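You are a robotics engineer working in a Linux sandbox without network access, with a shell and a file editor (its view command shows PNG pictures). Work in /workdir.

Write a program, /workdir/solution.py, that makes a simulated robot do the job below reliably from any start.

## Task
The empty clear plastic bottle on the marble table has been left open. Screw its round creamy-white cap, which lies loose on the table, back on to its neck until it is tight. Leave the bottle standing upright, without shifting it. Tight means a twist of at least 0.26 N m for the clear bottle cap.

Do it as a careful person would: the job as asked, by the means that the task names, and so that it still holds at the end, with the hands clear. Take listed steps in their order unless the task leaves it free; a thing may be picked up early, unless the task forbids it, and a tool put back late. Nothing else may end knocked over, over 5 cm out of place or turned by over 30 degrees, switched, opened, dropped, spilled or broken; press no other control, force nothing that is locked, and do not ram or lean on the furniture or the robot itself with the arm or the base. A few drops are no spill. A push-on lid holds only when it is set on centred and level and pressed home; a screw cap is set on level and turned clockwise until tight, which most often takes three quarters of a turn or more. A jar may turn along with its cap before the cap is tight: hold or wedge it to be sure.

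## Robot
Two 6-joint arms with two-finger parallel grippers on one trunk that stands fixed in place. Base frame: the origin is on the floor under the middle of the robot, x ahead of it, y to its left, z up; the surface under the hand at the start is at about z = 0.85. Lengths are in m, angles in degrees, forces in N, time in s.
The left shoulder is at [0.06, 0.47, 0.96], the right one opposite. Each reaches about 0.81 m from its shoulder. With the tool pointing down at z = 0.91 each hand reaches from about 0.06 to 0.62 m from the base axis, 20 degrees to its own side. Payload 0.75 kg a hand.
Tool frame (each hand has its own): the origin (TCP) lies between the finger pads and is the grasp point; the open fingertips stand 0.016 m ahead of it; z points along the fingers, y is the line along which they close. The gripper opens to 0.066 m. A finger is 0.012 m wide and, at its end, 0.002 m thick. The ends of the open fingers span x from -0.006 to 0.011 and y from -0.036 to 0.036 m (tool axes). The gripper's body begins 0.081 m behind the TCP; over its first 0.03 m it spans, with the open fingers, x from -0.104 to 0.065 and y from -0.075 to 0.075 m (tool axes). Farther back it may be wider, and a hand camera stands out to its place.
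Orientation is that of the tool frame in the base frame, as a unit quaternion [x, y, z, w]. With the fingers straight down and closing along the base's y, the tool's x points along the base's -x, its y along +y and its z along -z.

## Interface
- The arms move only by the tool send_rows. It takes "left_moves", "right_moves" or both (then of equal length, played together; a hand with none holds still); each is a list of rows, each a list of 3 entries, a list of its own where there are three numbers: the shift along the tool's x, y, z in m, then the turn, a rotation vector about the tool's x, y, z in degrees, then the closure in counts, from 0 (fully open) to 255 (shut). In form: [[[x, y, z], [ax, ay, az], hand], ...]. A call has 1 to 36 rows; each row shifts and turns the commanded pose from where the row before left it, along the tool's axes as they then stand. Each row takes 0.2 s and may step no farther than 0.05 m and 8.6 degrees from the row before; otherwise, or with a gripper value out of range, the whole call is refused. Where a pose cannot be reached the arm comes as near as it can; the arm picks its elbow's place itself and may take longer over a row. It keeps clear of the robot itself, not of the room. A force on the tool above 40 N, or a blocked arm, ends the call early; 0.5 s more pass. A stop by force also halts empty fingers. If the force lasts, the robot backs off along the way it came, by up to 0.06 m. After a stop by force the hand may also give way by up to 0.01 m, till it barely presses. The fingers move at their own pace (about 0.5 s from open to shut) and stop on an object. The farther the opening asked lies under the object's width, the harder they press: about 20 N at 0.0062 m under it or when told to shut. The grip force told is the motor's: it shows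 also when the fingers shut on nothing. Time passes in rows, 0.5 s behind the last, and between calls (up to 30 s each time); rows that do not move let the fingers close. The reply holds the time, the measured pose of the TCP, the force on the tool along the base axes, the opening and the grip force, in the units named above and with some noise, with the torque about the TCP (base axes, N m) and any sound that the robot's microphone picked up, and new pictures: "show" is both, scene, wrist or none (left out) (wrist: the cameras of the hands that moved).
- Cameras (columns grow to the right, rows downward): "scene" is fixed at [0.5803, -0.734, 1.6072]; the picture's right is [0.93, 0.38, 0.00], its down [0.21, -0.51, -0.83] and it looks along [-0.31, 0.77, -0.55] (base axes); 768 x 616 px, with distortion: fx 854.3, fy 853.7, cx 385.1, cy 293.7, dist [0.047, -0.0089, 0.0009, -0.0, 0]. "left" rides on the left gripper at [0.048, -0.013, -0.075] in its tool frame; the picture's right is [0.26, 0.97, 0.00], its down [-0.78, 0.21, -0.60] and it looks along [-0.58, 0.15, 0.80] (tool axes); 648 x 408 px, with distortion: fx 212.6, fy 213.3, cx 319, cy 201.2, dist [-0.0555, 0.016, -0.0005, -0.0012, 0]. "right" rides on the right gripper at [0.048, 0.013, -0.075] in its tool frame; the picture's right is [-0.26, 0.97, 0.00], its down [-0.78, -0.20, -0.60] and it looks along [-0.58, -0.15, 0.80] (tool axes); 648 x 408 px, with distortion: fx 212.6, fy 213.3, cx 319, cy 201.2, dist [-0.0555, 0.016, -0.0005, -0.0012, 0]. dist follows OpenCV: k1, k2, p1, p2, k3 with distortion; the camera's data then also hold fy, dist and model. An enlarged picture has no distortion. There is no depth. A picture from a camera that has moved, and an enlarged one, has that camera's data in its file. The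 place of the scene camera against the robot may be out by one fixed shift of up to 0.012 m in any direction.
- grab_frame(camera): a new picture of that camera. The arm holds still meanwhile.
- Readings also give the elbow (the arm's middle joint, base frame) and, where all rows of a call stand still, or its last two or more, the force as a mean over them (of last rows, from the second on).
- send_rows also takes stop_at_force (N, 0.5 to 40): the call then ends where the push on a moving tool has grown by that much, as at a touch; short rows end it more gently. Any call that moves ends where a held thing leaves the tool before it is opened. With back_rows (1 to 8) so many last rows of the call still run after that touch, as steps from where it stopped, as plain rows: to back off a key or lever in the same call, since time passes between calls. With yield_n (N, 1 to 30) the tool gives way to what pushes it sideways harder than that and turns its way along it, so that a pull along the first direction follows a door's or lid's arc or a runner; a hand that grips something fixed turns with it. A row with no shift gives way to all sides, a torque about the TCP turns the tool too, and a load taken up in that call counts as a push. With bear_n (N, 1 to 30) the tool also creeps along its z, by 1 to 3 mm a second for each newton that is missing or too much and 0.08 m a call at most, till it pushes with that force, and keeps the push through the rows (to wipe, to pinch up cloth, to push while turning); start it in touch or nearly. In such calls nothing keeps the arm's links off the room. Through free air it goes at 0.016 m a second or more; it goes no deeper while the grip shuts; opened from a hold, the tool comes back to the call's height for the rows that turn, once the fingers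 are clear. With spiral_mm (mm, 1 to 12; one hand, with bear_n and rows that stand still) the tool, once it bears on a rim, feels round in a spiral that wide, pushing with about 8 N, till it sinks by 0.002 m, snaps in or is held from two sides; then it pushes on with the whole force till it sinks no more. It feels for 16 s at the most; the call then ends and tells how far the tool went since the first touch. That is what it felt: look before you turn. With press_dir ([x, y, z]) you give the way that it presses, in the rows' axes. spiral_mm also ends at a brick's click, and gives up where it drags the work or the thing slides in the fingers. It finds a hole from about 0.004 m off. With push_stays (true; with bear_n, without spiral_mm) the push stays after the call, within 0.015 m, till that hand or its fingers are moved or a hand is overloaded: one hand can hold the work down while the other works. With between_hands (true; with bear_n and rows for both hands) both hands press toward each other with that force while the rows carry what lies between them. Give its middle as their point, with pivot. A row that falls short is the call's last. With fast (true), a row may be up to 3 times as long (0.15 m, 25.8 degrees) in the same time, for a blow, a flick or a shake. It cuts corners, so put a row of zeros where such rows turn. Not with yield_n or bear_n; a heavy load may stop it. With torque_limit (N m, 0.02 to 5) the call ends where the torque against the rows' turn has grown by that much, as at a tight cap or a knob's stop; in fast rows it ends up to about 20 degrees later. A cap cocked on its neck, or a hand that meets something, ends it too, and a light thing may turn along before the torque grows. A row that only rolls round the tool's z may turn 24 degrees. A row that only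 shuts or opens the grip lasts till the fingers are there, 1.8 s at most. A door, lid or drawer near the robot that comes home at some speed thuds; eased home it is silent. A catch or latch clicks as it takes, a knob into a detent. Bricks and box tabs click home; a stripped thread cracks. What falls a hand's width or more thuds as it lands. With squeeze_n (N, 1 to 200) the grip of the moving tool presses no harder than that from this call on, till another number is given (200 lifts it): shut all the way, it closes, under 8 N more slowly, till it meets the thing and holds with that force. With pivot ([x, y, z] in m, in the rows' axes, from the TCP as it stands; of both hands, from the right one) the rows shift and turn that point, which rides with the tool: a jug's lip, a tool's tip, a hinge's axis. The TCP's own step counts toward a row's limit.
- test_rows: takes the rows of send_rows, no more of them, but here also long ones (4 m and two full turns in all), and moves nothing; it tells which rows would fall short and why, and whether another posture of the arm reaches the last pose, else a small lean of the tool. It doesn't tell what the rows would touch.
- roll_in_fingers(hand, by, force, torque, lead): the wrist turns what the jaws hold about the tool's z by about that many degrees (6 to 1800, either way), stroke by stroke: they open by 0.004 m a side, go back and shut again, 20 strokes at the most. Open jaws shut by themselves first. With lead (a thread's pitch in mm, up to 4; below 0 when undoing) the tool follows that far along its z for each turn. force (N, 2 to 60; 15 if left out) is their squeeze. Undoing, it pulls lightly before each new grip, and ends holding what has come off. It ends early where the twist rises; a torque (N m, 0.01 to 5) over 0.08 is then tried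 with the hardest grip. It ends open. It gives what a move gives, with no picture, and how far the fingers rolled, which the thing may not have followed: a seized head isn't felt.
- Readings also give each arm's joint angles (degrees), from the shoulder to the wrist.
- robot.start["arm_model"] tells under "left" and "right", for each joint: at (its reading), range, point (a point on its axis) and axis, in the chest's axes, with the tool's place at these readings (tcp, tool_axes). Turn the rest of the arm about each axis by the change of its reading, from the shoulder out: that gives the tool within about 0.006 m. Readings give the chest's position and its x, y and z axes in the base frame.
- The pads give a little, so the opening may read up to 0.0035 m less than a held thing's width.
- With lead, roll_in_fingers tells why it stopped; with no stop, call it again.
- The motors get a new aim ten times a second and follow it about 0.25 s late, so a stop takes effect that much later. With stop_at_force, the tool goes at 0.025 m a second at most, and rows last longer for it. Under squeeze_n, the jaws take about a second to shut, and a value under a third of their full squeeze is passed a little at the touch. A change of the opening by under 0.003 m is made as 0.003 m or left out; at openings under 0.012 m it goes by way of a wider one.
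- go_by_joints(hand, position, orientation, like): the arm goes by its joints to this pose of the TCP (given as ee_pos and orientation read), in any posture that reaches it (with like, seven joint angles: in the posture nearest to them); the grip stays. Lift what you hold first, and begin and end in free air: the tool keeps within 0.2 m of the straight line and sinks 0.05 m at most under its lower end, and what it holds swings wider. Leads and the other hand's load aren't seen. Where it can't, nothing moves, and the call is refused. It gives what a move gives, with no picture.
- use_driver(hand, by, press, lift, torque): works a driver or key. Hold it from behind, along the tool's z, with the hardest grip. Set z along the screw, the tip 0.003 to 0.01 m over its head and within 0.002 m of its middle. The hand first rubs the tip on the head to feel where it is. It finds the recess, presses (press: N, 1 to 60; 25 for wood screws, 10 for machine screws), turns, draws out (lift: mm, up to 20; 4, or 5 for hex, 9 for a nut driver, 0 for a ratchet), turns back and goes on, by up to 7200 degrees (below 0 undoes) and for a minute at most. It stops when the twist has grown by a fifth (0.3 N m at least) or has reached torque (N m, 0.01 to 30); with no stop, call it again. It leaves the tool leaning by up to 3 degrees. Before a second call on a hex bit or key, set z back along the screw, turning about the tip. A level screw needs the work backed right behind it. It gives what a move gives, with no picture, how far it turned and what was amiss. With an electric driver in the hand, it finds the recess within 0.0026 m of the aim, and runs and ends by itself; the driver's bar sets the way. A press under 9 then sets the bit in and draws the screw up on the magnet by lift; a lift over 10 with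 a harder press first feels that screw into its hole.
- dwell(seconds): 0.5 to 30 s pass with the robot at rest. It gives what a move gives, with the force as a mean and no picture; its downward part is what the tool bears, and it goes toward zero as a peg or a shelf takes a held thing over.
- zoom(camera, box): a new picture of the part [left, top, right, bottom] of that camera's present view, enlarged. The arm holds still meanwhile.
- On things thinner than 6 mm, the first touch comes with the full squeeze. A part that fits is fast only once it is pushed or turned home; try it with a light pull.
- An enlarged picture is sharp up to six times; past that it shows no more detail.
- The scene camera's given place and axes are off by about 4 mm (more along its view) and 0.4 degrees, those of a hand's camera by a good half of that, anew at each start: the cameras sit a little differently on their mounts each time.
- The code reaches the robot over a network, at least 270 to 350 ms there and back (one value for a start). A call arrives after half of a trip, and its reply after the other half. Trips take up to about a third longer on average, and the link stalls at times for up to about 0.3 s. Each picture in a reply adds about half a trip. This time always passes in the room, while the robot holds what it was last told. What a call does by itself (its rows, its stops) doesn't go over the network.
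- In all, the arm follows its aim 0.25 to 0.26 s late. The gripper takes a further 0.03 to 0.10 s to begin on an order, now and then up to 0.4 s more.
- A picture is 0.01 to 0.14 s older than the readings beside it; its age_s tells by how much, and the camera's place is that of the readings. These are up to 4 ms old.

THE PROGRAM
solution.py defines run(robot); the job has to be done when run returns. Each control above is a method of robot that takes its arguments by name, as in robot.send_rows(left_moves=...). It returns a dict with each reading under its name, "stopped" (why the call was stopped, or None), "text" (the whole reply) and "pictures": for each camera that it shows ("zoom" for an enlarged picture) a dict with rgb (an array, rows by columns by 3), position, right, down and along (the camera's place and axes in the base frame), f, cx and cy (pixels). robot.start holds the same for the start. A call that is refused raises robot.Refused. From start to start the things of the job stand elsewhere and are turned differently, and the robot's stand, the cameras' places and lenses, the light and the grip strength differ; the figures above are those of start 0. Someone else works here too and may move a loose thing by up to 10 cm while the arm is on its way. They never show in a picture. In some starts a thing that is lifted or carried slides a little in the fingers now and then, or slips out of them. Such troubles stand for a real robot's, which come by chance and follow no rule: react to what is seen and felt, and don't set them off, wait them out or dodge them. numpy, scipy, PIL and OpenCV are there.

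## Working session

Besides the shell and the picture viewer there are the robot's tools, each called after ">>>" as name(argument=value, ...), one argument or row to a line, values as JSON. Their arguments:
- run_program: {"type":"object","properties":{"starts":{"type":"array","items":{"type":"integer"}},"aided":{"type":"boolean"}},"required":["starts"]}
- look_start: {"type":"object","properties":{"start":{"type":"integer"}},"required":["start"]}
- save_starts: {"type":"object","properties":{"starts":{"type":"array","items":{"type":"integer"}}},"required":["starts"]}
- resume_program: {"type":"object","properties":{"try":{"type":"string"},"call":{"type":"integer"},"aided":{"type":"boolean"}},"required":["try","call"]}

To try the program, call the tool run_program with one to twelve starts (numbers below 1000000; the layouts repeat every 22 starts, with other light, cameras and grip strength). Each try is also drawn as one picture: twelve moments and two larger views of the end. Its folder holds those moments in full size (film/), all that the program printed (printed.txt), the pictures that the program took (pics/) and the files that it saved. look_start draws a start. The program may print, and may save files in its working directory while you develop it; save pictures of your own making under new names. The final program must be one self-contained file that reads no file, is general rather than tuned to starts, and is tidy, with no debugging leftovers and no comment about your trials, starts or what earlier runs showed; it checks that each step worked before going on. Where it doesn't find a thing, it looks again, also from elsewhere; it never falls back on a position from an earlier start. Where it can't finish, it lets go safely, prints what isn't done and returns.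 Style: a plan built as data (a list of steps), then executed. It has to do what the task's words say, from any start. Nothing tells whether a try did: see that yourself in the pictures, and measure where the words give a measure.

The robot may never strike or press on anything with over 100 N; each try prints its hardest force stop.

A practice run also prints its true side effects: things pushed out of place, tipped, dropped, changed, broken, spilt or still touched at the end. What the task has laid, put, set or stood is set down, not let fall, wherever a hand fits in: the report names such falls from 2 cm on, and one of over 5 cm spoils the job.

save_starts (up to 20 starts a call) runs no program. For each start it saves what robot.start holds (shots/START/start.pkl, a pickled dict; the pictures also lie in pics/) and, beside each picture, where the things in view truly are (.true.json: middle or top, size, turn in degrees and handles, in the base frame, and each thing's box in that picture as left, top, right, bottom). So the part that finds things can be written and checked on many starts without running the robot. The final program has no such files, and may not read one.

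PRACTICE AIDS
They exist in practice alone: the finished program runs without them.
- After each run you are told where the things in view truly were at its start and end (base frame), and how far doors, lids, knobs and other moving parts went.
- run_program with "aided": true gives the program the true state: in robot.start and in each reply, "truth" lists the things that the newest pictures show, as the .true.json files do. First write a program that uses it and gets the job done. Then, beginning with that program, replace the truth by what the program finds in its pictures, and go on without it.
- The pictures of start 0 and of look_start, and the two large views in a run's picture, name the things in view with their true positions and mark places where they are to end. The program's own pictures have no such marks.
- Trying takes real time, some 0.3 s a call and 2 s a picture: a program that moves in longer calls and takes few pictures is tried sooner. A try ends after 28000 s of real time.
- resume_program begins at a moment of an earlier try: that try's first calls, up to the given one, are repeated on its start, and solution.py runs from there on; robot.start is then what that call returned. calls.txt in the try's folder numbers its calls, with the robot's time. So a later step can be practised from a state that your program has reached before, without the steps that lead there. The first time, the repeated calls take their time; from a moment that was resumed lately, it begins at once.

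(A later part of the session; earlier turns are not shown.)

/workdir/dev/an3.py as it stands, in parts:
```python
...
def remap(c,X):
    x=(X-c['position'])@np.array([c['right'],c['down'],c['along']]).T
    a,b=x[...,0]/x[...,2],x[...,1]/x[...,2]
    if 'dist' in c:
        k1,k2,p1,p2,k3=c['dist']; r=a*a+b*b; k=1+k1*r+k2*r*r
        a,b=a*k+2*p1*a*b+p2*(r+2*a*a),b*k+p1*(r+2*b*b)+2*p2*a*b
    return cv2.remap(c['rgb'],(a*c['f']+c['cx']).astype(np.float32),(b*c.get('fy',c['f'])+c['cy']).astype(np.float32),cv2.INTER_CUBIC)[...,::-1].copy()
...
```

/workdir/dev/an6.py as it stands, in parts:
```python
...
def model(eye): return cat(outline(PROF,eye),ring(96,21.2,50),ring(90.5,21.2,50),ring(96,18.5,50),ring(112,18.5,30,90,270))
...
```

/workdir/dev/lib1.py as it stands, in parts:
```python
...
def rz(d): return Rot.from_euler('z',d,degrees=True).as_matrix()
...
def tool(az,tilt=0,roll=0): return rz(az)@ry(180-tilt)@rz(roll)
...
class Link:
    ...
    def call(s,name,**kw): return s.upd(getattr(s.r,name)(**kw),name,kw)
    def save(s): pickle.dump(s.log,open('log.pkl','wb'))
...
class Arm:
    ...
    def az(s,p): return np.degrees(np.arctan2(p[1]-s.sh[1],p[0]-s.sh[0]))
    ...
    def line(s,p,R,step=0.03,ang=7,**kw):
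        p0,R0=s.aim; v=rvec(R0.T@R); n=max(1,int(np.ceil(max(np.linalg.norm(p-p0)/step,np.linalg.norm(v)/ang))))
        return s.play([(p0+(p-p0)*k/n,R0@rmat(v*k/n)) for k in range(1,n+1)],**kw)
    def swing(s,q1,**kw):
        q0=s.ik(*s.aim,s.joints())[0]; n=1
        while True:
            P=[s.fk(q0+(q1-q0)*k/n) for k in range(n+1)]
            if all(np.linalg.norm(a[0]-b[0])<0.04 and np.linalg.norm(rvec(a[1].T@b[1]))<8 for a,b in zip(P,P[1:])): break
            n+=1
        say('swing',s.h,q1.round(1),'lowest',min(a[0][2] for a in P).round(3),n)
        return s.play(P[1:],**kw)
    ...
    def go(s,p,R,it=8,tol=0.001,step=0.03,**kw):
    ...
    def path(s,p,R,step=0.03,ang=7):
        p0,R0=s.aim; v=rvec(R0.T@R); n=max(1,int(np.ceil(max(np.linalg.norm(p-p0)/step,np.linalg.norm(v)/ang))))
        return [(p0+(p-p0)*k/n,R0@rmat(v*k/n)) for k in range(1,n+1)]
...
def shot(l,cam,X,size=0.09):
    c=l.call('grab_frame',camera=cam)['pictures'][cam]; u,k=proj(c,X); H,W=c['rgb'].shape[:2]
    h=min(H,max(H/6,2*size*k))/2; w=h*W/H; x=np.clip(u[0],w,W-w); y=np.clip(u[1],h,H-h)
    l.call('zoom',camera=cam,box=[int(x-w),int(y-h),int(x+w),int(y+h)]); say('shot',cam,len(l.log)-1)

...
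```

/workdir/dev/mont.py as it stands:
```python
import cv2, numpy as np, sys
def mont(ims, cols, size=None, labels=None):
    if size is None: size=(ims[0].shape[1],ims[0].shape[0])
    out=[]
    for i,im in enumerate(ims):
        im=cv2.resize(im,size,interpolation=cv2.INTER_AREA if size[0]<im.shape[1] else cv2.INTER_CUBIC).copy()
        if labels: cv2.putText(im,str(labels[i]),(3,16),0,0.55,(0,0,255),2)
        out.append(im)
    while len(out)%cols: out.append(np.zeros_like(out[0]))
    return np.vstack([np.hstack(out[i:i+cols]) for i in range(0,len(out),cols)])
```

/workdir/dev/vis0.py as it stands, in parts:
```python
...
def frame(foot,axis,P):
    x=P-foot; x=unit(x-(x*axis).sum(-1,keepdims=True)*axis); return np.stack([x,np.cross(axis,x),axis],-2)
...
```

View /workdir/view/a.png

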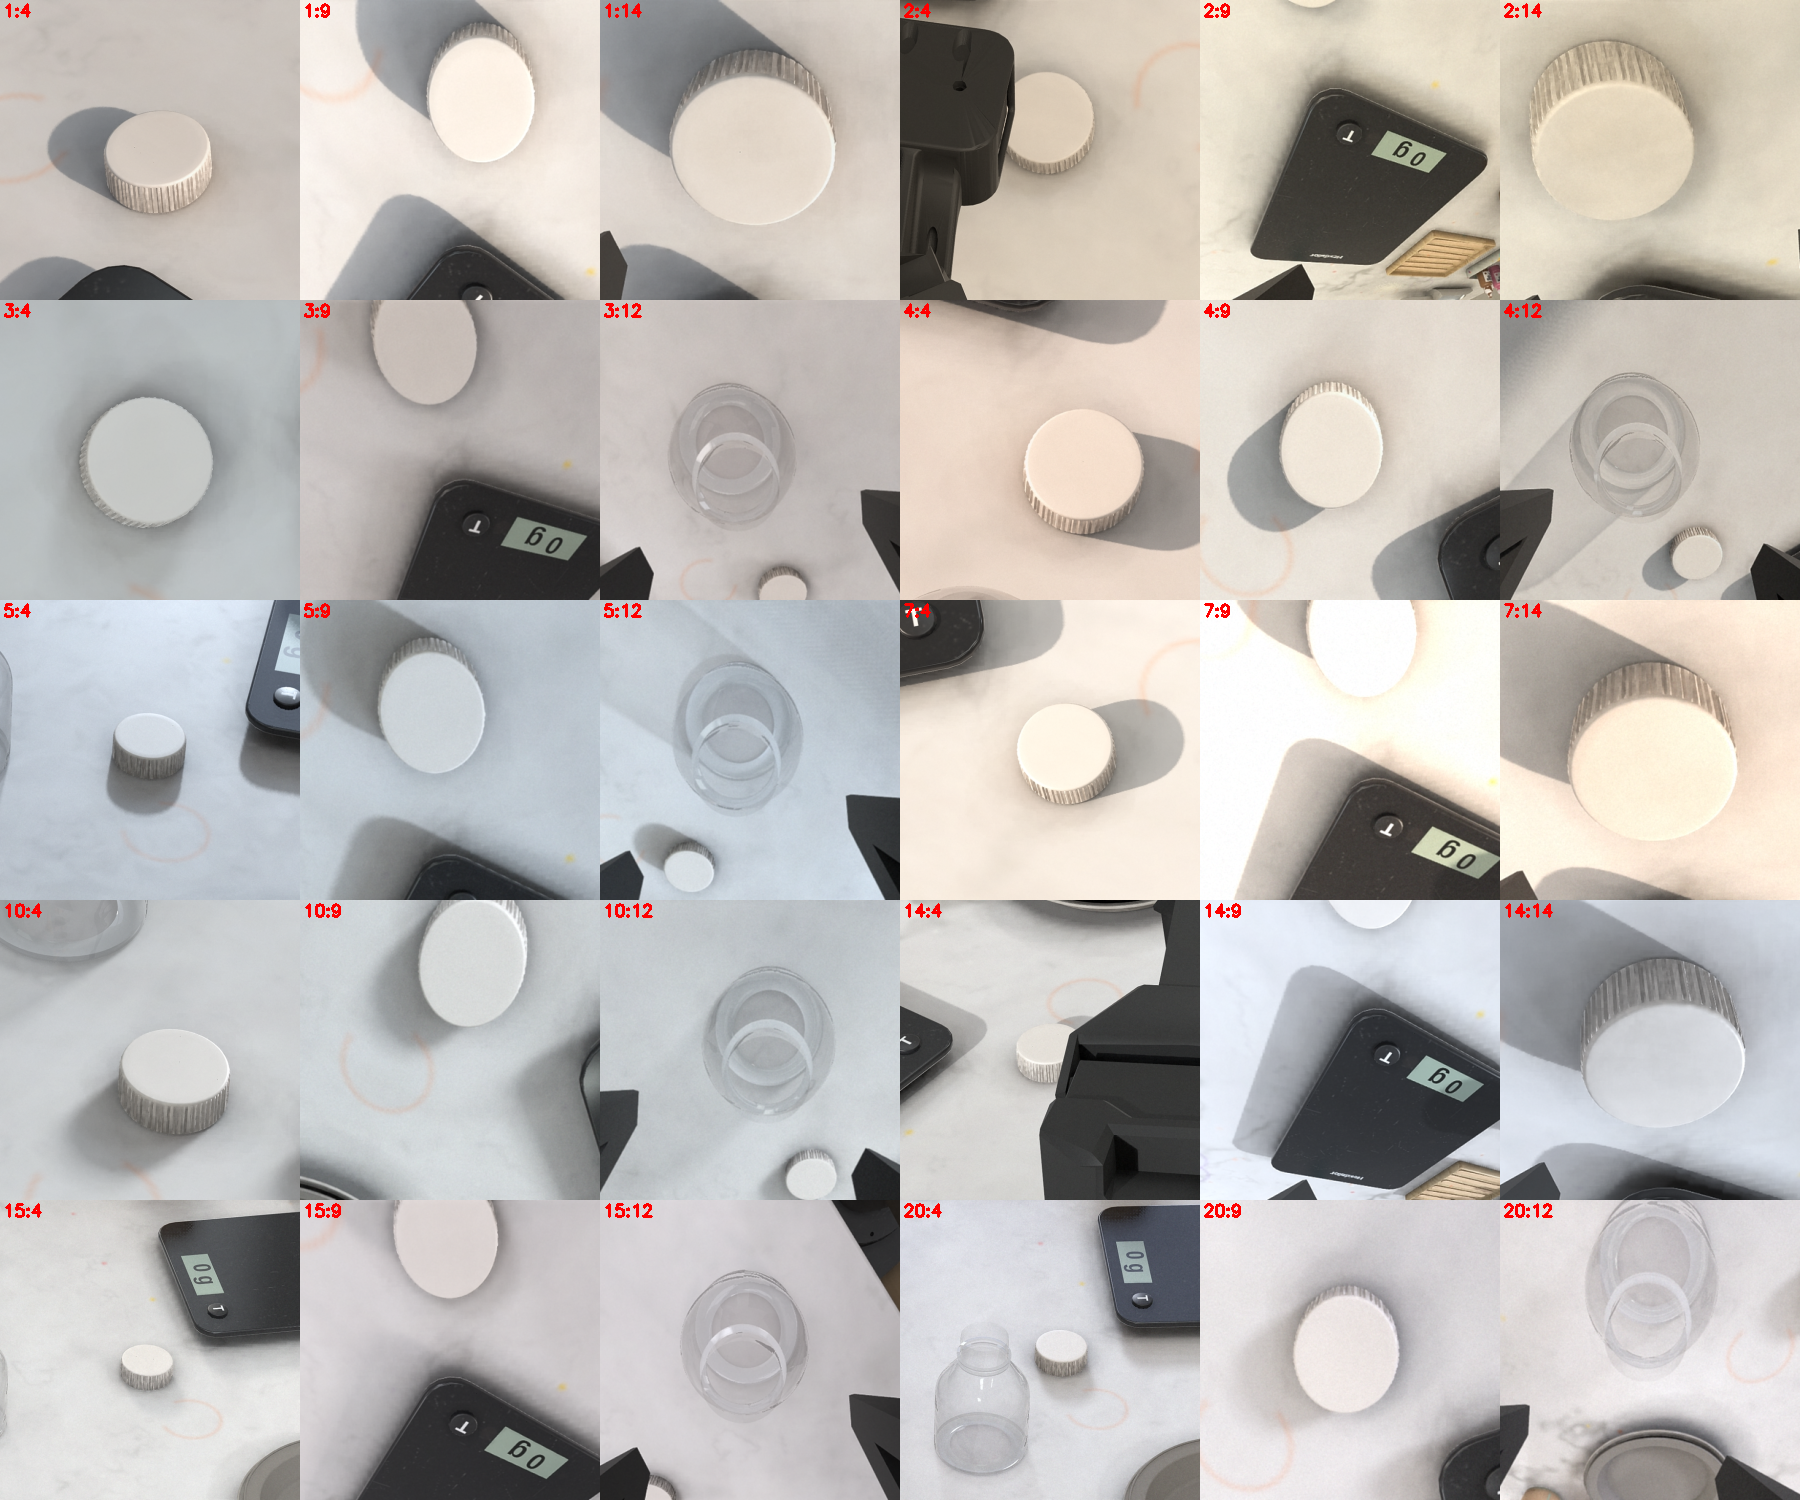

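```bash
cd /workdir; cat > dev/vis1.py <<'E'
import numpy as np, cv2
from scipy.spatial.transform import Rotation
UP=np.array([0.,0.,1.])
def unit(v): return v/np.linalg.norm(v,axis=-1,keepdims=True)

BOTTLE_PROFILE=[(0,33),(1.5,36.3),(5,37),(58,37),(62.5,36),(66,34),(89,19)]

def ring(height,radius,count,first=0,last=360,sign=0):
    t=np.radians(first+(np.arange(count)+0.5)/count*(last-first))
    c,s=np.cos(t),np.sin(t)
    return np.c_[radius*c/1000,radius*s/1000,0*t+height/1000,-s,c,0*t,0*t+sign]

def outline(profile,eye,count):
    points=np.vstack([ring(h,r,180)[:,:3] for h,r in profile])
    along=unit(points.mean(0)-eye); side=np.array([0.,1.,0.]); rays=points-eye
    flat=np.c_[rays@side,rays@np.cross(along,side)]/(rays@along)[:,None]
    hull=cv2.convexHull((flat*1000).astype(np.float32),returnPoints=False)[:,0]; hull=np.r_[hull,hull[0]]
    arc=np.r_[0,np.cumsum(np.linalg.norm(np.diff(flat[hull],axis=0),axis=1))]
    at=(np.arange(count)+0.5)/count*arc[-1]; k=np.searchsorted(arc,at)-1
    step=points[hull[k+1]]-points[hull[k]]
    return np.c_[points[hull[k]]+step*((at-arc[k])/(arc[k+1]-arc[k]))[:,None],unit(step),np.zeros(count)]

def facing(foot,axis,eye):
    x=eye-foot; x=unit(x-(x*axis).sum(-1,keepdims=True)*axis)
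    return np.stack([x,np.cross(axis,x),np.broadcast_to(axis,x.shape)],-2)

class Picture:
    def __init__(self,data):
        self.data=data; self.eye=np.array(data['position'],float)
        self.axes=Rotation.from_matrix(np.array([data['right'],data['down'],data['along']])).as_matrix()
        self.grey=np.log(data['rgb'].astype(np.float32).mean(2)+25); self.fields={}
    def pixel(self,points):
        d=self.data; p=(np.asarray(points)-self.eye)@self.axes.T; z=np.maximum(p[...,2],1e-3); a,b=p[...,0]/z,p[...,1]/z
        if 'dist' in d:
            k1,k2,p1,p2,_=d['dist']; r=np.minimum(a*a+b*b,4); k=1+k1*r+k2*r*r
            a,b=a*k+2*p1*a*b+p2*(r+2*a*a),b*k+p1*(r+2*b*b)+2*p2*a*b
        return np.stack([a*d['f']+d['cx'],b*d.get('fy',d['f'])+d['cy']],-1)
    def scale(self,point): return self.data['f']/max((point-self.eye)@self.axes[2],0.02)
    def field(self,spread):
        spread=round(spread*2)/2
        if spread not in self.fields:
            if spread>0: self.fields[spread]=cv2.GaussianBlur(self.field(0),(0,0),spread)
            else:
                g=cv2.GaussianBlur(self.grey,(0,0),1.0); gx,gy=cv2.Sobel(g,cv2.CV_32F,1,0),cv2.Sobel(g,cv2.CV_32F,0,1); m=np.hypot(gx,gy)+1e-9
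                w=1/(m+2*np.median(m)+1e-3)
                self.fields[0]=np.dstack([(gx*gx-gy*gy)*w/m,2*gx*gy*w/m,gx*w,gy*w]).astype(np.float32)
        return self.fields[spread]
    def sample(self,image,pixels):
        return cv2.remap(image,pixels.astype(np.float32),None,cv2.INTER_LINEAR)
    def support(self,model,feet,axes,spread):
        "Per pose and model point: how well an edge runs there."
        feet=np.atleast_2d(feet); frames=facing(feet,axes,self.eye)
        f=self.sample(self.field(spread),self.pixel(feet[:,None]+model[:,:3]@frames))
        mid=len(feet)//2; at=feet[mid]+model[:,:3]@frames[mid]
        tx,ty=unit(self.pixel(at+1e-4*model[:,3:6]@frames[mid])-self.pixel(at)).T
        sign=model[:,6]; plain=sign==0
        w=np.c_[plain*(ty*ty-tx*tx),plain*-2*tx*ty,sign*ty,-sign*tx].astype(np.float32)
        return np.einsum('npc,pc->np',f,w)

def refine(picture,shape,foot,axis,key,sd,spread,count=200,rounds=10,seed=0):
    "Cross-entropy fit; sd = (across, depth, tilt)"
    rng=np.random.default_rng(seed); frame=facing(foot,axis,picture.eye); model=shape(frame@(picture.eye-foot))
    centre=foot+key*axis; ray=unit(centre-picture.eye); shifts=np.array([frame[1],np.cross(ray,frame[1]),ray])
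    mean=np.zeros(5); root=np.diag([sd[0],sd[0],sd[1],sd[2],sd[2]])+1e-7*np.eye(5)
    def pose(x):
        a=unit(axis+x[...,3:]@frame[:2]); return centre+x[...,:3]@shifts-key*a,a
    for _ in range(rounds):
        x=mean+rng.standard_normal((count,5))@root.T; x[count//2]=mean
        best=x[np.argsort(-picture.support(model,*pose(x),spread).mean(1))[:count//8]]
        mean=best.mean(0); root=np.linalg.cholesky(0.7*np.cov(best.T)+0.3*root@root.T+1e-16*np.eye(5))
    foot,axis=pose(mean)
    return foot,axis,float(picture.support(model,foot,axis,spread).mean())
E
cat > dev/dv.py <<'E'
import pickle,glob,sys,time
sys.path.insert(0,'/workdir/dev')
import numpy as np, cv2
from mont import mont
np.set_printoptions(precision=4,suppress=True,linewidth=200)
def load(run): return pickle.load(open(sorted(glob.glob(f'/workdir/runs/{run}'))[0]+'/log.pkl','rb'))
def pic(L,i): return list(L[i]['reply']['pictures'].values())[0]
def zooms(L): return [i for i,e in enumerate(L) if e['name']=='zoom']
def tB(e): return np.array(e['truth']['clear bottle']['centre'])-[0,0,0.056]
def tC(e): return np.array(e['truth']['clear bottle cap']['centre'])-[0,0,0.008]
def draw(v,pts,size=380,enh=True,pad=15):
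    u=v.pixel(pts); H,W=v.grey.shape; lo=np.clip(u.min(0)-pad,0,[W-20,H-20]).astype(int); hi=np.clip(u.max(0)+pad,lo+20,[W,H]).astype(int)
    im=cv2.cvtColor(np.clip(128+700*(v.grey-cv2.GaussianBlur(v.grey,(0,0),8)),0,255).astype(np.uint8),8) if enh else v.data['rgb'][...,::-1]
    im=im[lo[1]:hi[1],lo[0]:hi[0]]; S=size/max(im.shape[:2])
    im=cv2.resize(np.ascontiguousarray(im),None,fx=S,fy=S,interpolation=cv2.INTER_CUBIC)
    for p in np.clip((u-lo+.5)*S-.5,-999,9999): cv2.circle(im,(int(p[0]*16),int(p[1]*16)),16,(0,0,255),-1,cv2.LINE_AA,4)
    c=np.zeros((size+1,size+1,3),np.uint8); c[:im.shape[0],:im.shape[1]]=im; return c
SS=(1,2,3,4,5,7,10,14,15,20)
E
cat > dev/an7.py <<'E'
from dv import *
from vis1 import *
def shape(eye): return np.vstack([outline(BOTTLE_PROFILE,eye,80),ring(95.7,21.2,50),ring(96,18.5,40),ring(3,24.25,50),ring(112.3,18.5,20,110,250)])
ims=[];out=[];lab=[]
for s in SS:
    L=load(f'010_start{s}'); z=zooms(L)
    for i in (z[-11],z[-10],z[-9],z[-7]):
        v=Picture(pic(L,i)); B=tB(L[i]); best=None
        for seed in range(12):
            f,a,sc=refine(v,shape,B,UP,0.09,(.008,.005,.06),3,400,8,seed)
            f,a,sc=refine(v,shape,f,a,0.09,(.0007,.002,.015),0.5)
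            if best is None or sc>best[2]: best=f,a,sc
        f,a,sc=best; print(s,i,((f+.096*a-B-.096*UP)*1000).round(1),np.degrees(a[:2]).round(2),round(sc,2)); out.append((v.data,f,a,sc,s,i))
        F=facing(f,a,v.eye); ims.append(draw(v,f+shape(F@(v.eye-f))[:,:3]@F,235)); lab.append(f'{s}:{i}')
pickle.dump(out,open('/tmp/wfits.pkl','wb'))
cv2.imwrite('view/a.png',mont(ims,8,None,lab))
E
time python dev/an7.py
```

```text
1 18 [-7.6 -1.5  0.1] [ 3.68 -1.42] 0.65
1 23 [-5.9 -2.2 -0. ] [ 3.79 -1.33] 0.6
1 26 [-7.9 -2.8 -0.5] [ 3.46 -1.67] 0.63
1 35 [-6.  -2.2 -0.2] [ 3.94 -1.37] 0.61
2 18 [  6.1 -11.7   1. ] [-0.43  3.04] 0.63
2 23 [ -7.   10.5 -16.3] [-15.93   6.65] 0.16
2 26 [-21.5  31.5  -9.8] [ 0.01 -1.67] 0.13
2 33 [ -5.9  12.  -20.6] [-17.78   7.67] 0.13
3 12 [ 5.5 -4.4 -0.7] [-3.68  3.77] 0.67
3 16 [ 4.  -3.  -0.7] [-3.72  3.79] 0.63
3 19 [ 6.3 -3.3 -1. ] [-3.88  3.79] 0.57
3 27 [ 3.9 -3.3 -0.9] [-3.7   3.83] 0.63
4 12 [-4.9 -3.9 -0.9] [1.87 3.28] 0.58
4 20 [-4.  -2.4 -0.6] [1.83 3.4 ] 0.56
4 23 [-6.3 -3.7 -1.8] [1.75 2.7 ] 0.51
4 33 [-4.1 -2.5 -0.8] [1.84 3.19] 0.53
5 12 [ 1.  -7.8 -2.1] [0.67 1.21] 0.57
5 20 [ 0.9 -7.1 -1.4] [0.42 1.65] 0.54
5 23 [ 2.9 -2.8 -1.6] [0.3  1.47] 0.5
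5 31 [ 1.2 -7.  -1.3] [0.55 1.52] 0.54
7 18 [-3.9  0.9  5.1] [ 1.42 -1.31] 0.58
7 26 [  3.6  -4.8 -22.7] [ 1.42 -3.77] 0.17
7 29 [-13.6  17.1 -19. ] [2.25 3.15] 0.13
7 37 [-2.6 -1.4 -5.1] [ 0.38 -2.09] 0.16
10 12 [2.7 7.6 2.6] [-1.51 -2.9 ] 0.58
10 20 [2.2 6.3 2.5] [-1.38 -2.7 ] 0.53
10 23 [3.8 2.6 2.6] [-1.44 -2.92] 0.52
10 34 [2.  6.5 2.7] [-1.62 -2.86] 0.57
14 18 [-2.4  2.   3.4] [ 0.18 -0.29] 0.68
14 22 [-2.   2.   3.1] [ 0.23 -0.18] 0.65
14 25 [-2.2 -0.9  3.1] [ 0.76 -0.03] 0.65
14 34 [-2.   2.   2.7] [ 0.26 -0.16] 0.65
15 12 [ 2.3 -2.6 -3.4] [0.75 0.25] 0.68
15 20 [ 2.9 -2.5 -3.7] [0.7 0.3] 0.67
15 23 [ 0.2 -0.9 -4.1] [0.49 0.53] 0.67
15 33 [ 2.7 -2.7 -3.9] [0.62 0.26] 0.68
20 12 [-1.3  1.3  1.5] [ 0.1  -0.45] 0.51
20 20 [-1.8  0.6  1.2] [ 0.59 -0.15] 0.54
20 23 [ 0.9 -1.1  1.3] [0.52 0.21] 0.55
20 34 [-2.   0.4  0.8] [ 0.67 -0.11] 0.54
real	0m26.082s
user	0m25.313s
sys	0m0.952s
```

View /workdir/view/a.png

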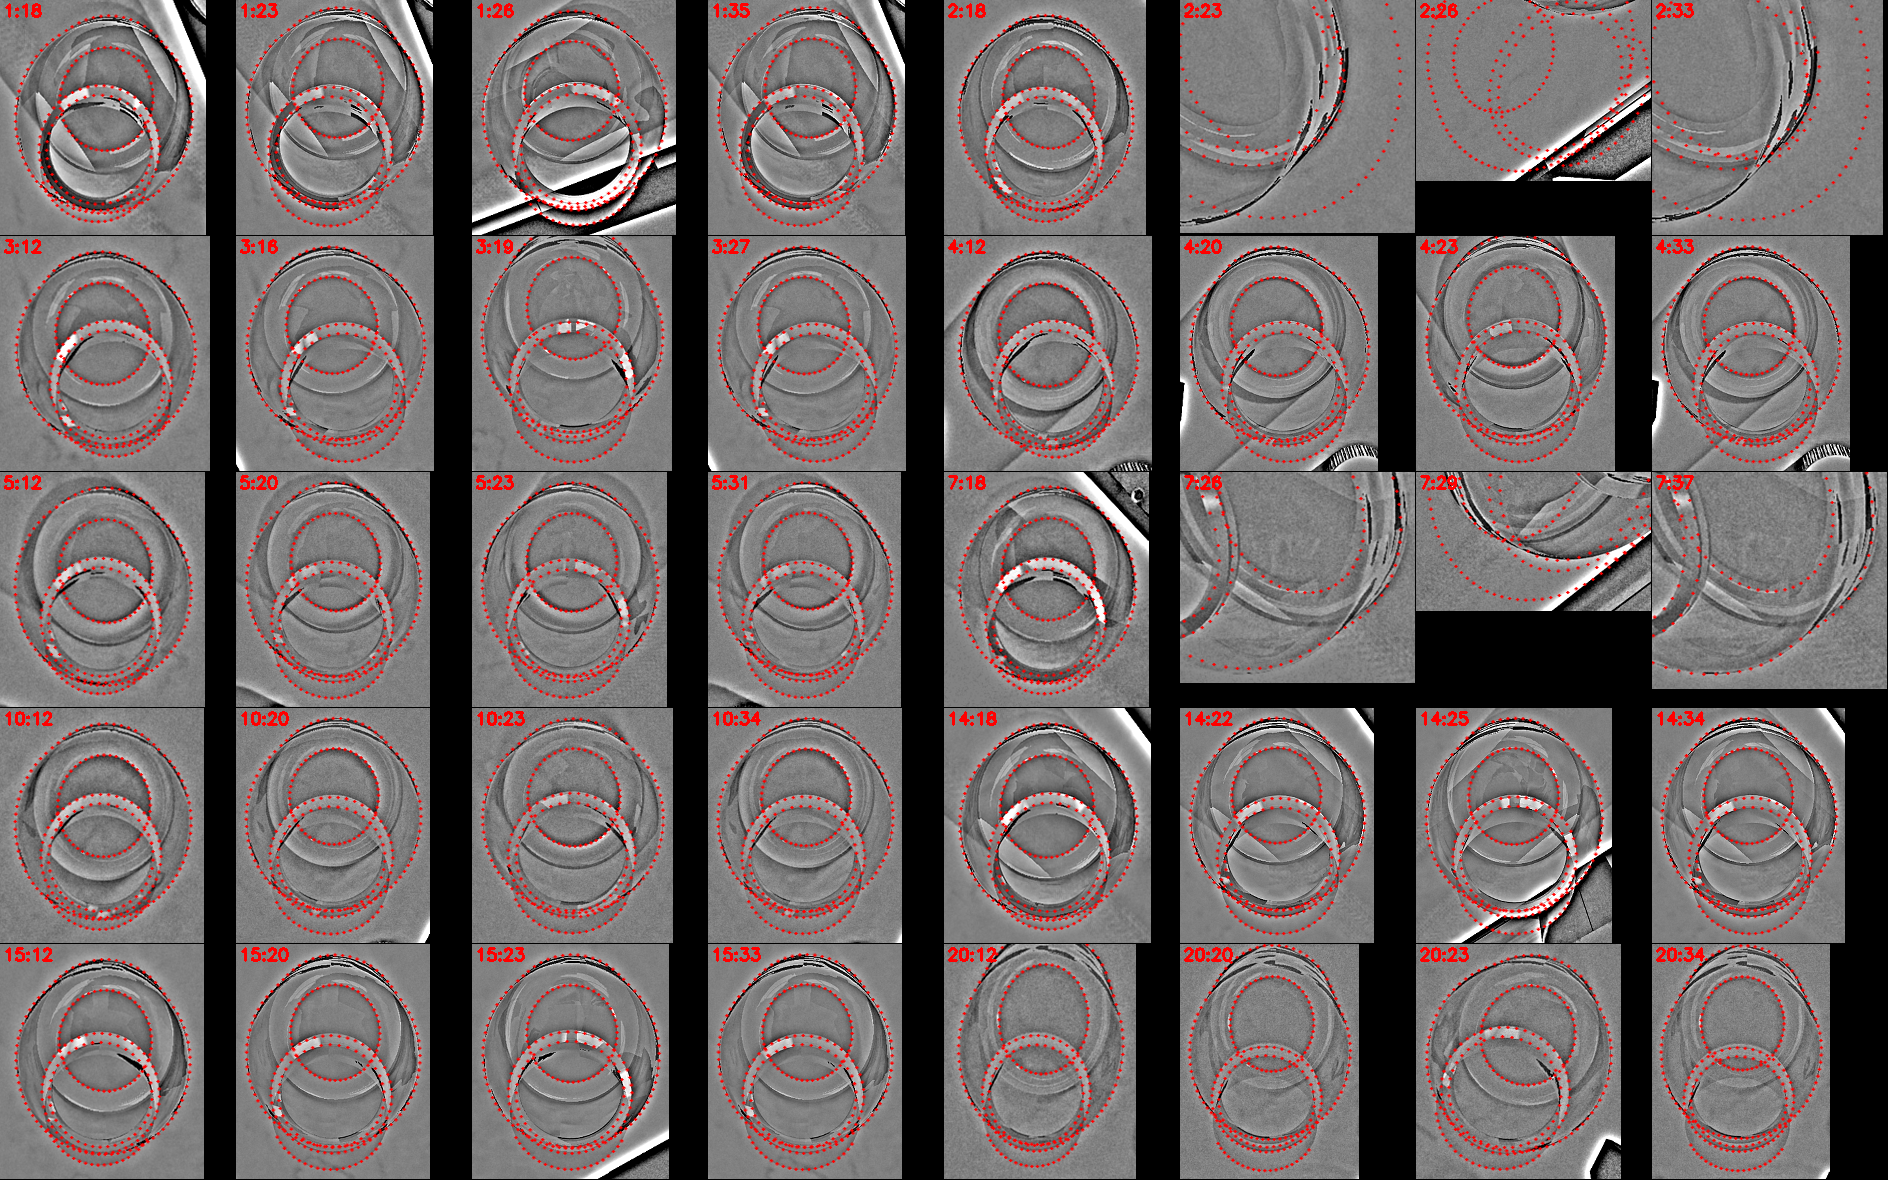

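```bash
cd /workdir; cat > dev/an8.py <<'E'
from dv import *
from vis1 import *
ims=[]
for s in (1,3,4,10):
    L=load(f'010_start{s}'); z=zooms(L)
    for i in (z[-4]-1,z[-4],z[-1]):
        im=pic(L,i)['rgb'][...,::-1].astype(np.float32)/255
        ims.append(cv2.resize((im**0.6*255).astype(np.uint8),(640,404)))
cv2.imwrite('view/a.png',mont(ims,3))
for s in (2,7):
    L=load(f'010_start{s}'); print(s,tB(L[0]),tB(L[-1]),[(i,tB(e)) for i,e in enumerate(L) if i and np.linalg.norm(tB(e)-tB(L[i-1]))>0.02], tC(L[0]))
E
python dev/an8.py
```

```text
2 [ 0.288 -0.084  0.85 ] [ 0.303 -0.18   0.85 ] [(19, array([ 0.302, -0.141,  0.85 ])), (20, array([ 0.307, -0.165,  0.85 ]))] [0.47 0.06 0.85]
7 [ 0.313 -0.14   0.85 ] [ 0.32  -0.259  0.85 ] [(19, array([ 0.326, -0.209,  0.85 ]))] [ 0.52 -0.04  0.85]
```

View /workdir/view/a.png

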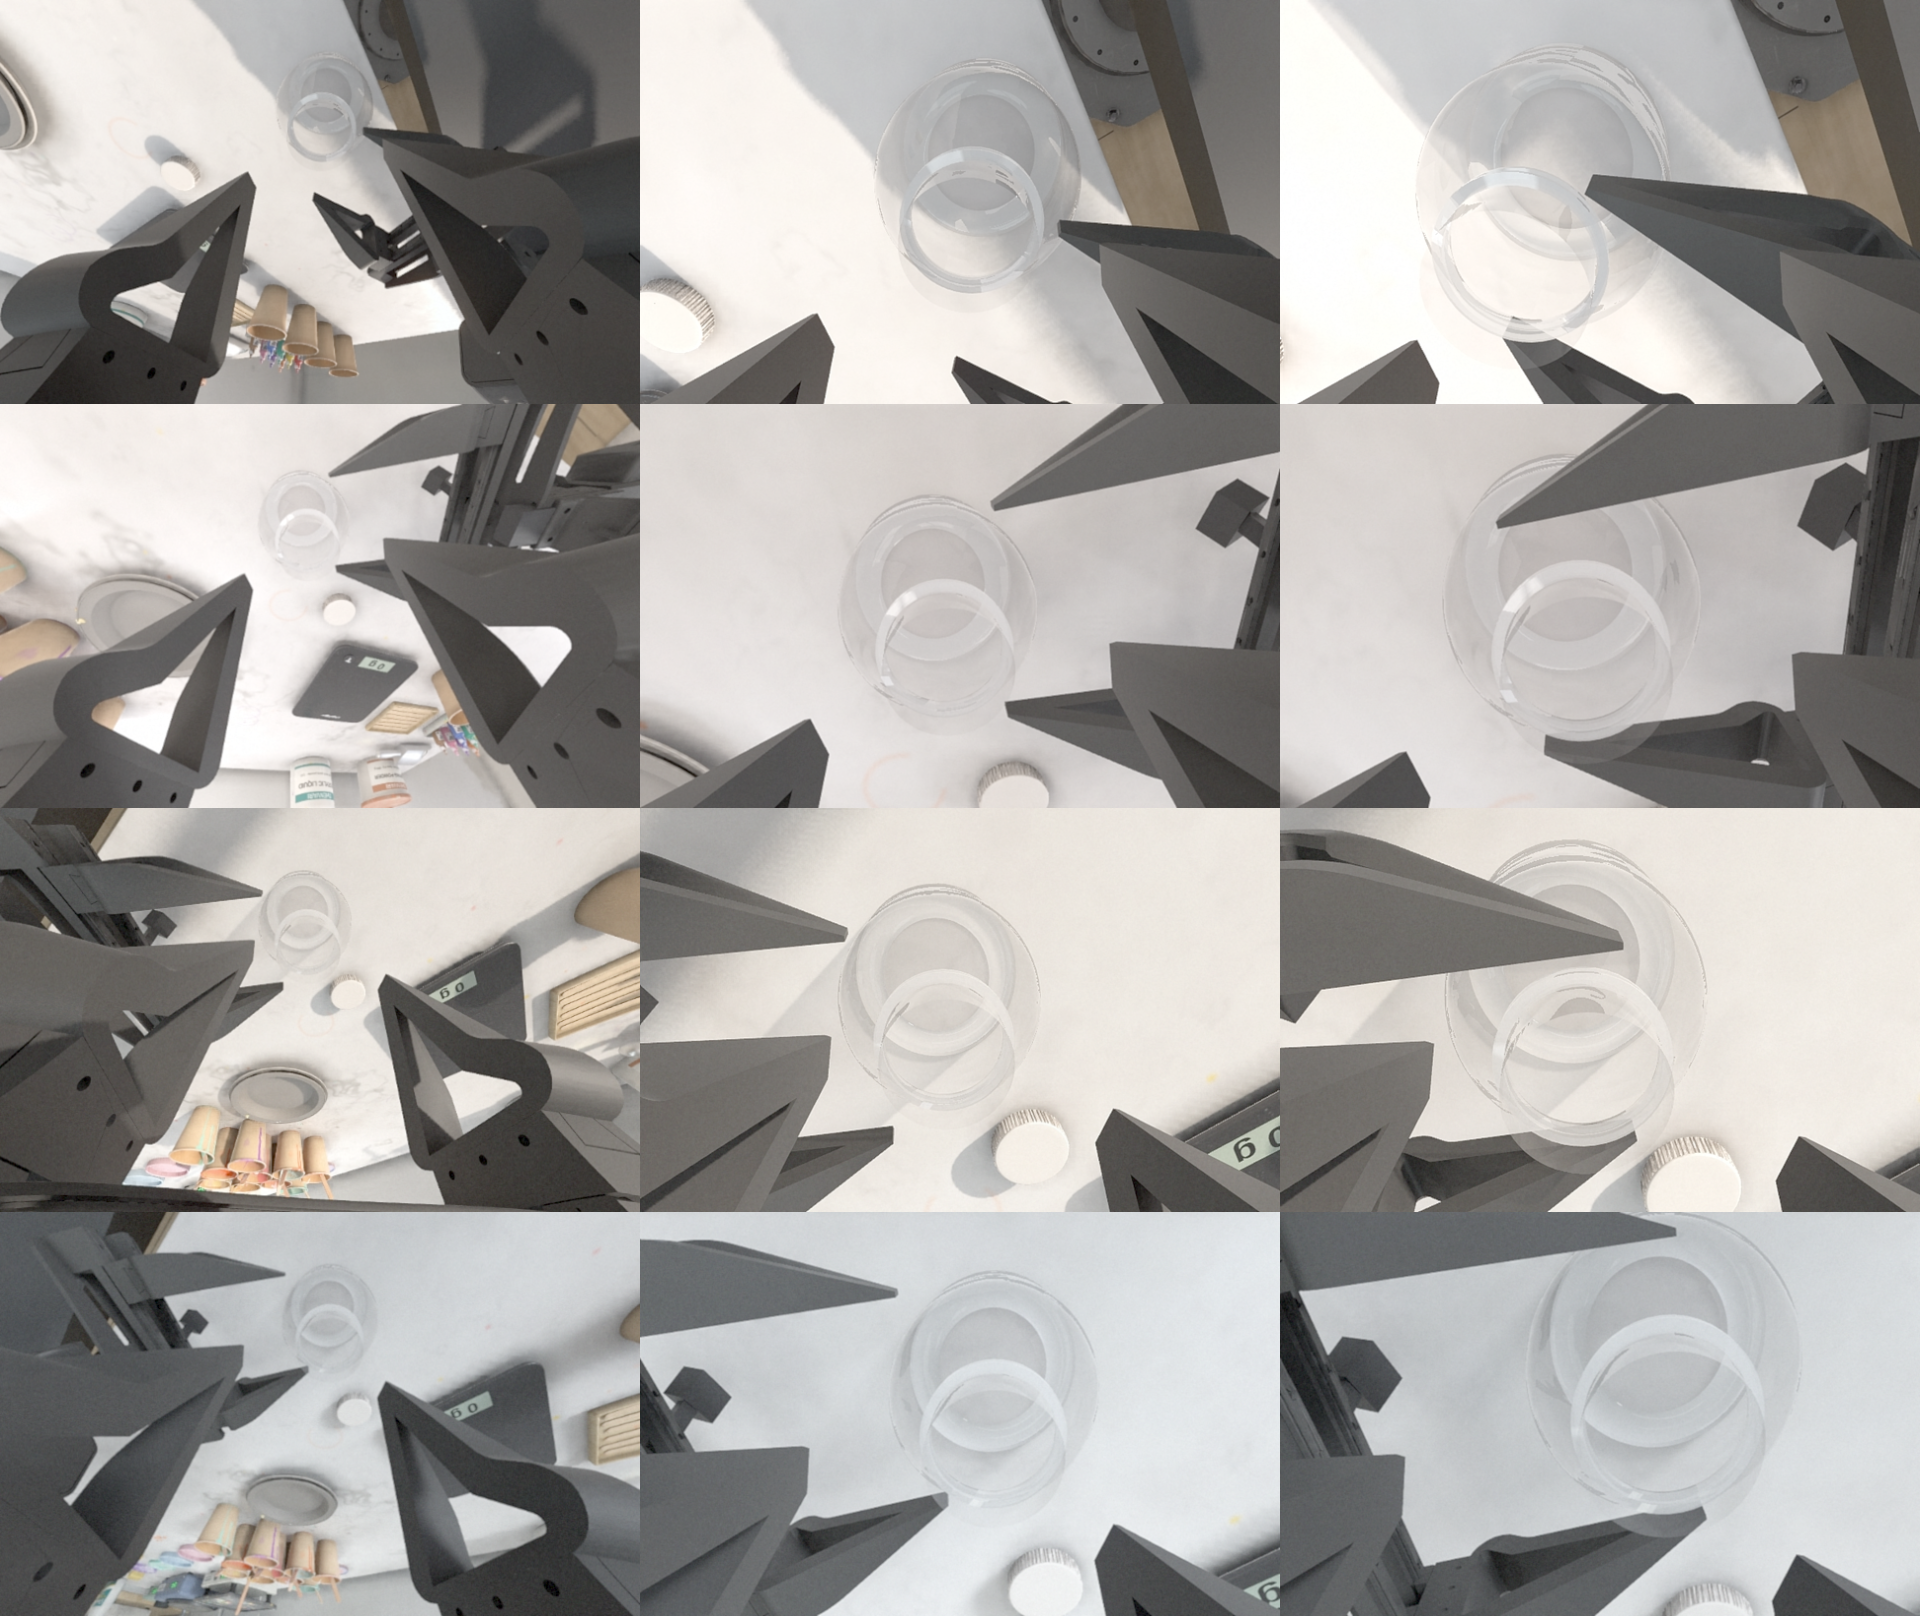

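```bash
cd /workdir; cat > dev/e6.py <<'E'
def run(robot):
    l=Link(robot)
    try:
        A,H=Arm(l,'right'),Arm(l,'left')
        H.line(H.aim[0]+np.array([0,0.1,0]),H.aim[1])
        P=np.array([0.50,-0.19,1.2]); az=A.az(P)
        A.swing(A.seed(P,tool(az,90))[0])
        for roll in (0,45,90):
            A.go(P,tool(az,90,roll),it=2); shot(l,'scene',P-0.015*rz(az)[:,0],0.045)
        l.call('grab_frame',camera='right')
    finally: l.save()
E
cat dev/lib1.py dev/e6.py > solution.py
```

```text
(no output)
```

>>> run_program(
  starts=[3],
  aided=true,
)

```text
start 3: the program ran to its end; ended at 19 s after 15 calls; force stops 0; side effects: none; picture: runs/011_start3/film.png
truly, at the start (base frame, m): clear bottle middle [0.425, -0.131, 0.906], turned 148.0 degrees; clear bottle cap middle [0.52, -0.04, 0.858], turned -90.0 degrees; scale tare button middle [0.594, 0.015, 0.869], slid to -0.0 (shut 0.0, open 0.002); short stirring stick middle [0.6, -0.419, 0.896], turned -3.0 degrees; mint-stained paper cup middle [0.594, -0.416, 0.892], turned -90.0 degrees; clean paper cup middle [0.6, 0.25, 0.892], turned -80.0 degrees; steel plate middle [0.633, -0.253, 0.864], turned -90.0 degrees; steel plate middle [0.633, -0.252, 0.86], turned -90.0 degrees; clean paper cup middle [0.59, 0.345, 0.892], turned -125.0 degrees; scale middle [0.68, 0.07, 0.859], turned -90.0 degrees
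truly, at the end (base frame, m): clear bottle middle [0.425, -0.131, 0.906], turned 148.0 degrees; steel plate middle [0.633, -0.253, 0.864], turned -90.0 degrees; steel plate middle [0.633, -0.252, 0.86], turned -90.0 degrees; clean paper cup middle [0.6, 0.25, 0.892], turned -80.0 degrees; short stirring stick middle [0.6, -0.419, 0.896], turned -3.0 degrees; clear bottle cap middle [0.52, -0.04, 0.858], turned -90.0 degrees; mint-stained paper cup middle [0.594, -0.416, 0.892], turned -90.0 degrees; clean paper cup middle [0.59, 0.345, 0.892], turned -125.0 degrees; purple-stained paper cup middle [0.693, -0.383, 0.892], turned -90.0 degrees; scale tare button middle [0.594, 0.015, 0.869], slid to -0.0 (shut 0.0, open 0.002); pink-smeared stirring stick middle [0.776, -0.351, 0.913], turned 161.0 degrees; marbled stirring stick middle [0.741, -0.424, 0.906], turned 157.0 degrees; orange-stained paper cup middle [0.687, -0.456, 0.892], turned -90.0 degrees; mint-stained stirring stick middle [0.795, -0.379, 0.91], turned -60.0 degrees; peach-stained stirring stick middle [0.842, -0.313, 0.93], turned 78.0 degrees; clean paper cup middle [0.6, 0.44, 0.892], turned -40.0 degrees
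truly, parts that move: scale tare button slides from 0 (shut) to 2 (open) mm: -0 at the start, -0 to -0 on the way, -0 at the end
```

```bash
cd /workdir; cat > dev/an9.py <<'E'
from dv import *
from vis1 import *
L=load('011_start3'); ims=[]
for i in zooms(L):
    v=Picture(pic(L,i)); st=L[i]['state']; p=np.array(st['right_ee_pos']); R=Rotation.from_quat(st['right_orientation']).as_matrix()
    print(v.scale(p)/1000, R.T@unit(v.eye-p), st['right_width'])
    ims.append(((v.data['rgb'][...,::-1]/255.)**0.55*255).astype(np.uint8))
ims.append(((pic(L,len(L)-1)['rgb'][...,::-1]/255.)**0.55*255).astype(np.uint8))
cv2.imwrite('view/a.png',mont(ims,2))
E
python dev/an9.py
```

```text
6.865211241288084 [-0.9904  0.0644 -0.1226] 0.0659
6.9060104660256085 [-0.6502  0.7505 -0.118 ] 0.0659
6.8927619469856 [ 0.0706  0.9906 -0.1169] 0.0659
```

View /workdir/view/a.png

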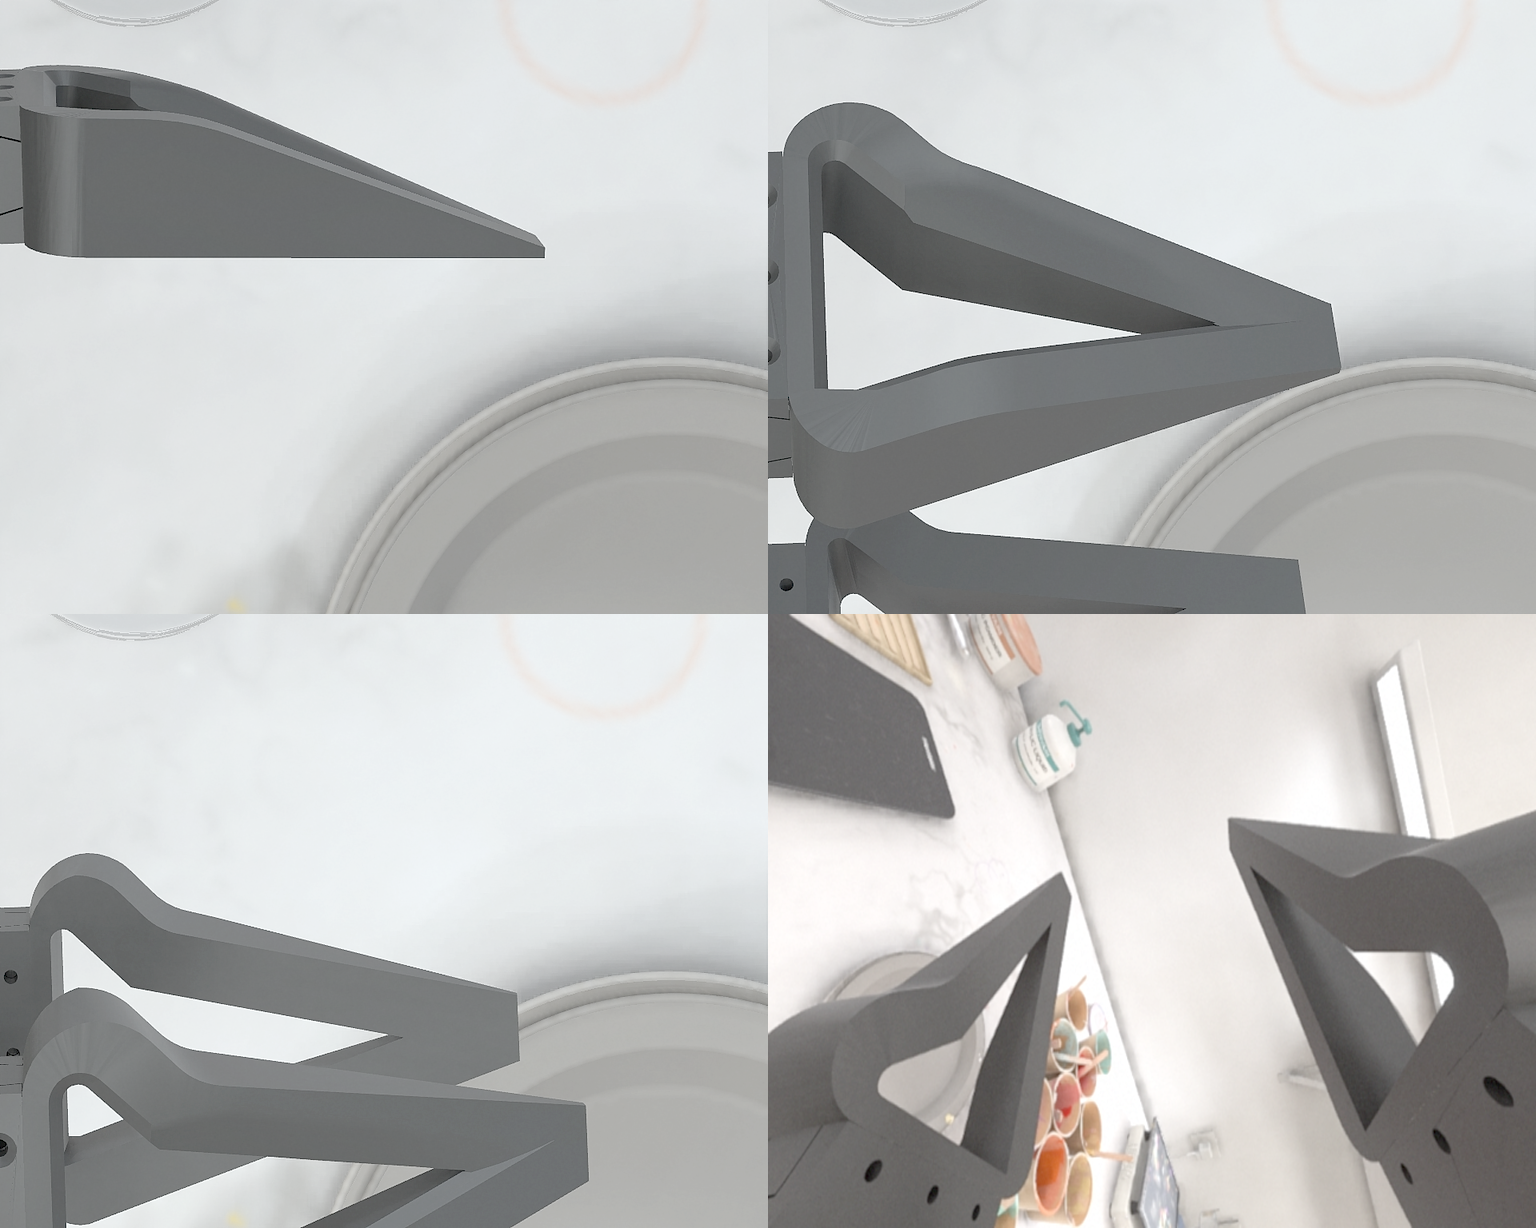

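```bash
cd /workdir; cat > dev/an10.py <<'E'
from dv import *
from vis1 import *
from scipy.optimize import minimize
# mean dark mask in the nominal camera, tool frame
acc=[];cams=[]
gx,gy=np.meshgrid(np.arange(900),np.arange(500)); F=500.
rays=np.stack([(gx-450)/F,(gy-250)/F,np.ones_like(gx)],-1)
for s in range(40):
    st=pickle.load(open(f'shots/{s}/start.pkl','rb')); v=Picture(st['pictures']['right'])
    p=np.array(st['right_ee_pos']); R=Rotation.from_quat(st['right_orientation']).as_matrix()
    cams.append(np.r_[R.T@(v.eye-p),(v.axes@R).ravel(),st['right_width']])
    g=v.data['rgb'].mean(2).astype(np.float32); acc.append(cv2.remap(g,v.pixel(v.eye+rays@v.axes).astype(np.float32),None,1)<85)
cams=np.array(cams); print(cams.mean(0),cams.std(0)); M=np.mean(acc,0).astype(np.float32)
c=cams.mean(0); eye=c[:3]; A=c[3:12].reshape(3,3); W=c[12]*500
def verts(q,sg,D=40):
    xa,sa,xb,sb,t0,st,zt=q
    return np.array([[x,sg*(W+t),zt-d] for d in (0,D) for x in (xa-sa*d,xb+sb*d) for t in (0,t0+st*d)])/1000
def px(X): x=(X-eye)@A.T; return x[:,:2]/x[:,2:]*F+[450,250]
def mask(q,D=40):
    m=np.zeros((500,900),np.uint8)
    for sg in (1,-1): cv2.fillConvexPoly(m,np.round(cv2.convexHull(px(verts(q,sg,D)).astype(np.float32))*16).astype(np.int32),255,cv2.LINE_AA,4)
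    return m/255.
q0=np.array([-2,.3,8,.3,1.5,.35,16]); roi=np.zeros((500,900),np.uint8)
for sg in (1,-1): cv2.circle(roi,tuple(px(np.array([[.003,sg*.034,.016]]))[0].astype(int)),75,1,-1)
Mf=M.copy()
# fill the finger's hole
b=(M>0.5).astype(np.uint8); n,lab=cv2.connectedComponents(1-b); bg=lab[50,450]; hole=cv2.dilate(((lab!=bg)&(b==0)).astype(np.uint8),np.ones((9,9)))>0; 
Mf[hole]=1
def cost(q): return (((cv2.GaussianBlur(mask(q),(0,0),5)-Mf)**2)*roi).sum()
r=minimize(lambda x:cost(q0+x*[1,.03,1,.03,.5,.03,1]),np.zeros(7),method='Powell'); q=q0+r.x*[1,.03,1,.03,.5,.03,1]; print(q,r.fun)
im=cv2.cvtColor((255-M*200).astype(np.uint8),8)
for sg in (1,-1): cv2.polylines(im,[np.round(cv2.convexHull(px(verts(q,sg)).astype(np.float32))*16).astype(np.int32)],True,(0,0,255),1,cv2.LINE_AA,4)
cv2.imwrite('view/a.png',im)
E
python dev/an10.py
```

```text
[ 0.0477  0.0126 -0.0751 -0.256   0.9667  0.0005 -0.7755 -0.2051 -0.5971 -0.5771 -0.1532  0.8022  0.066 ] [0.0005 0.0004 0.0002 0.001  0.0003 0.0009 0.0007 0.001  0.001  0.001  0.0009 0.0007 0.0001]
[ 0.4734  0.2401  8.2896  0.267   4.3229  0.1699 15.1828] 105.28008210348906
```

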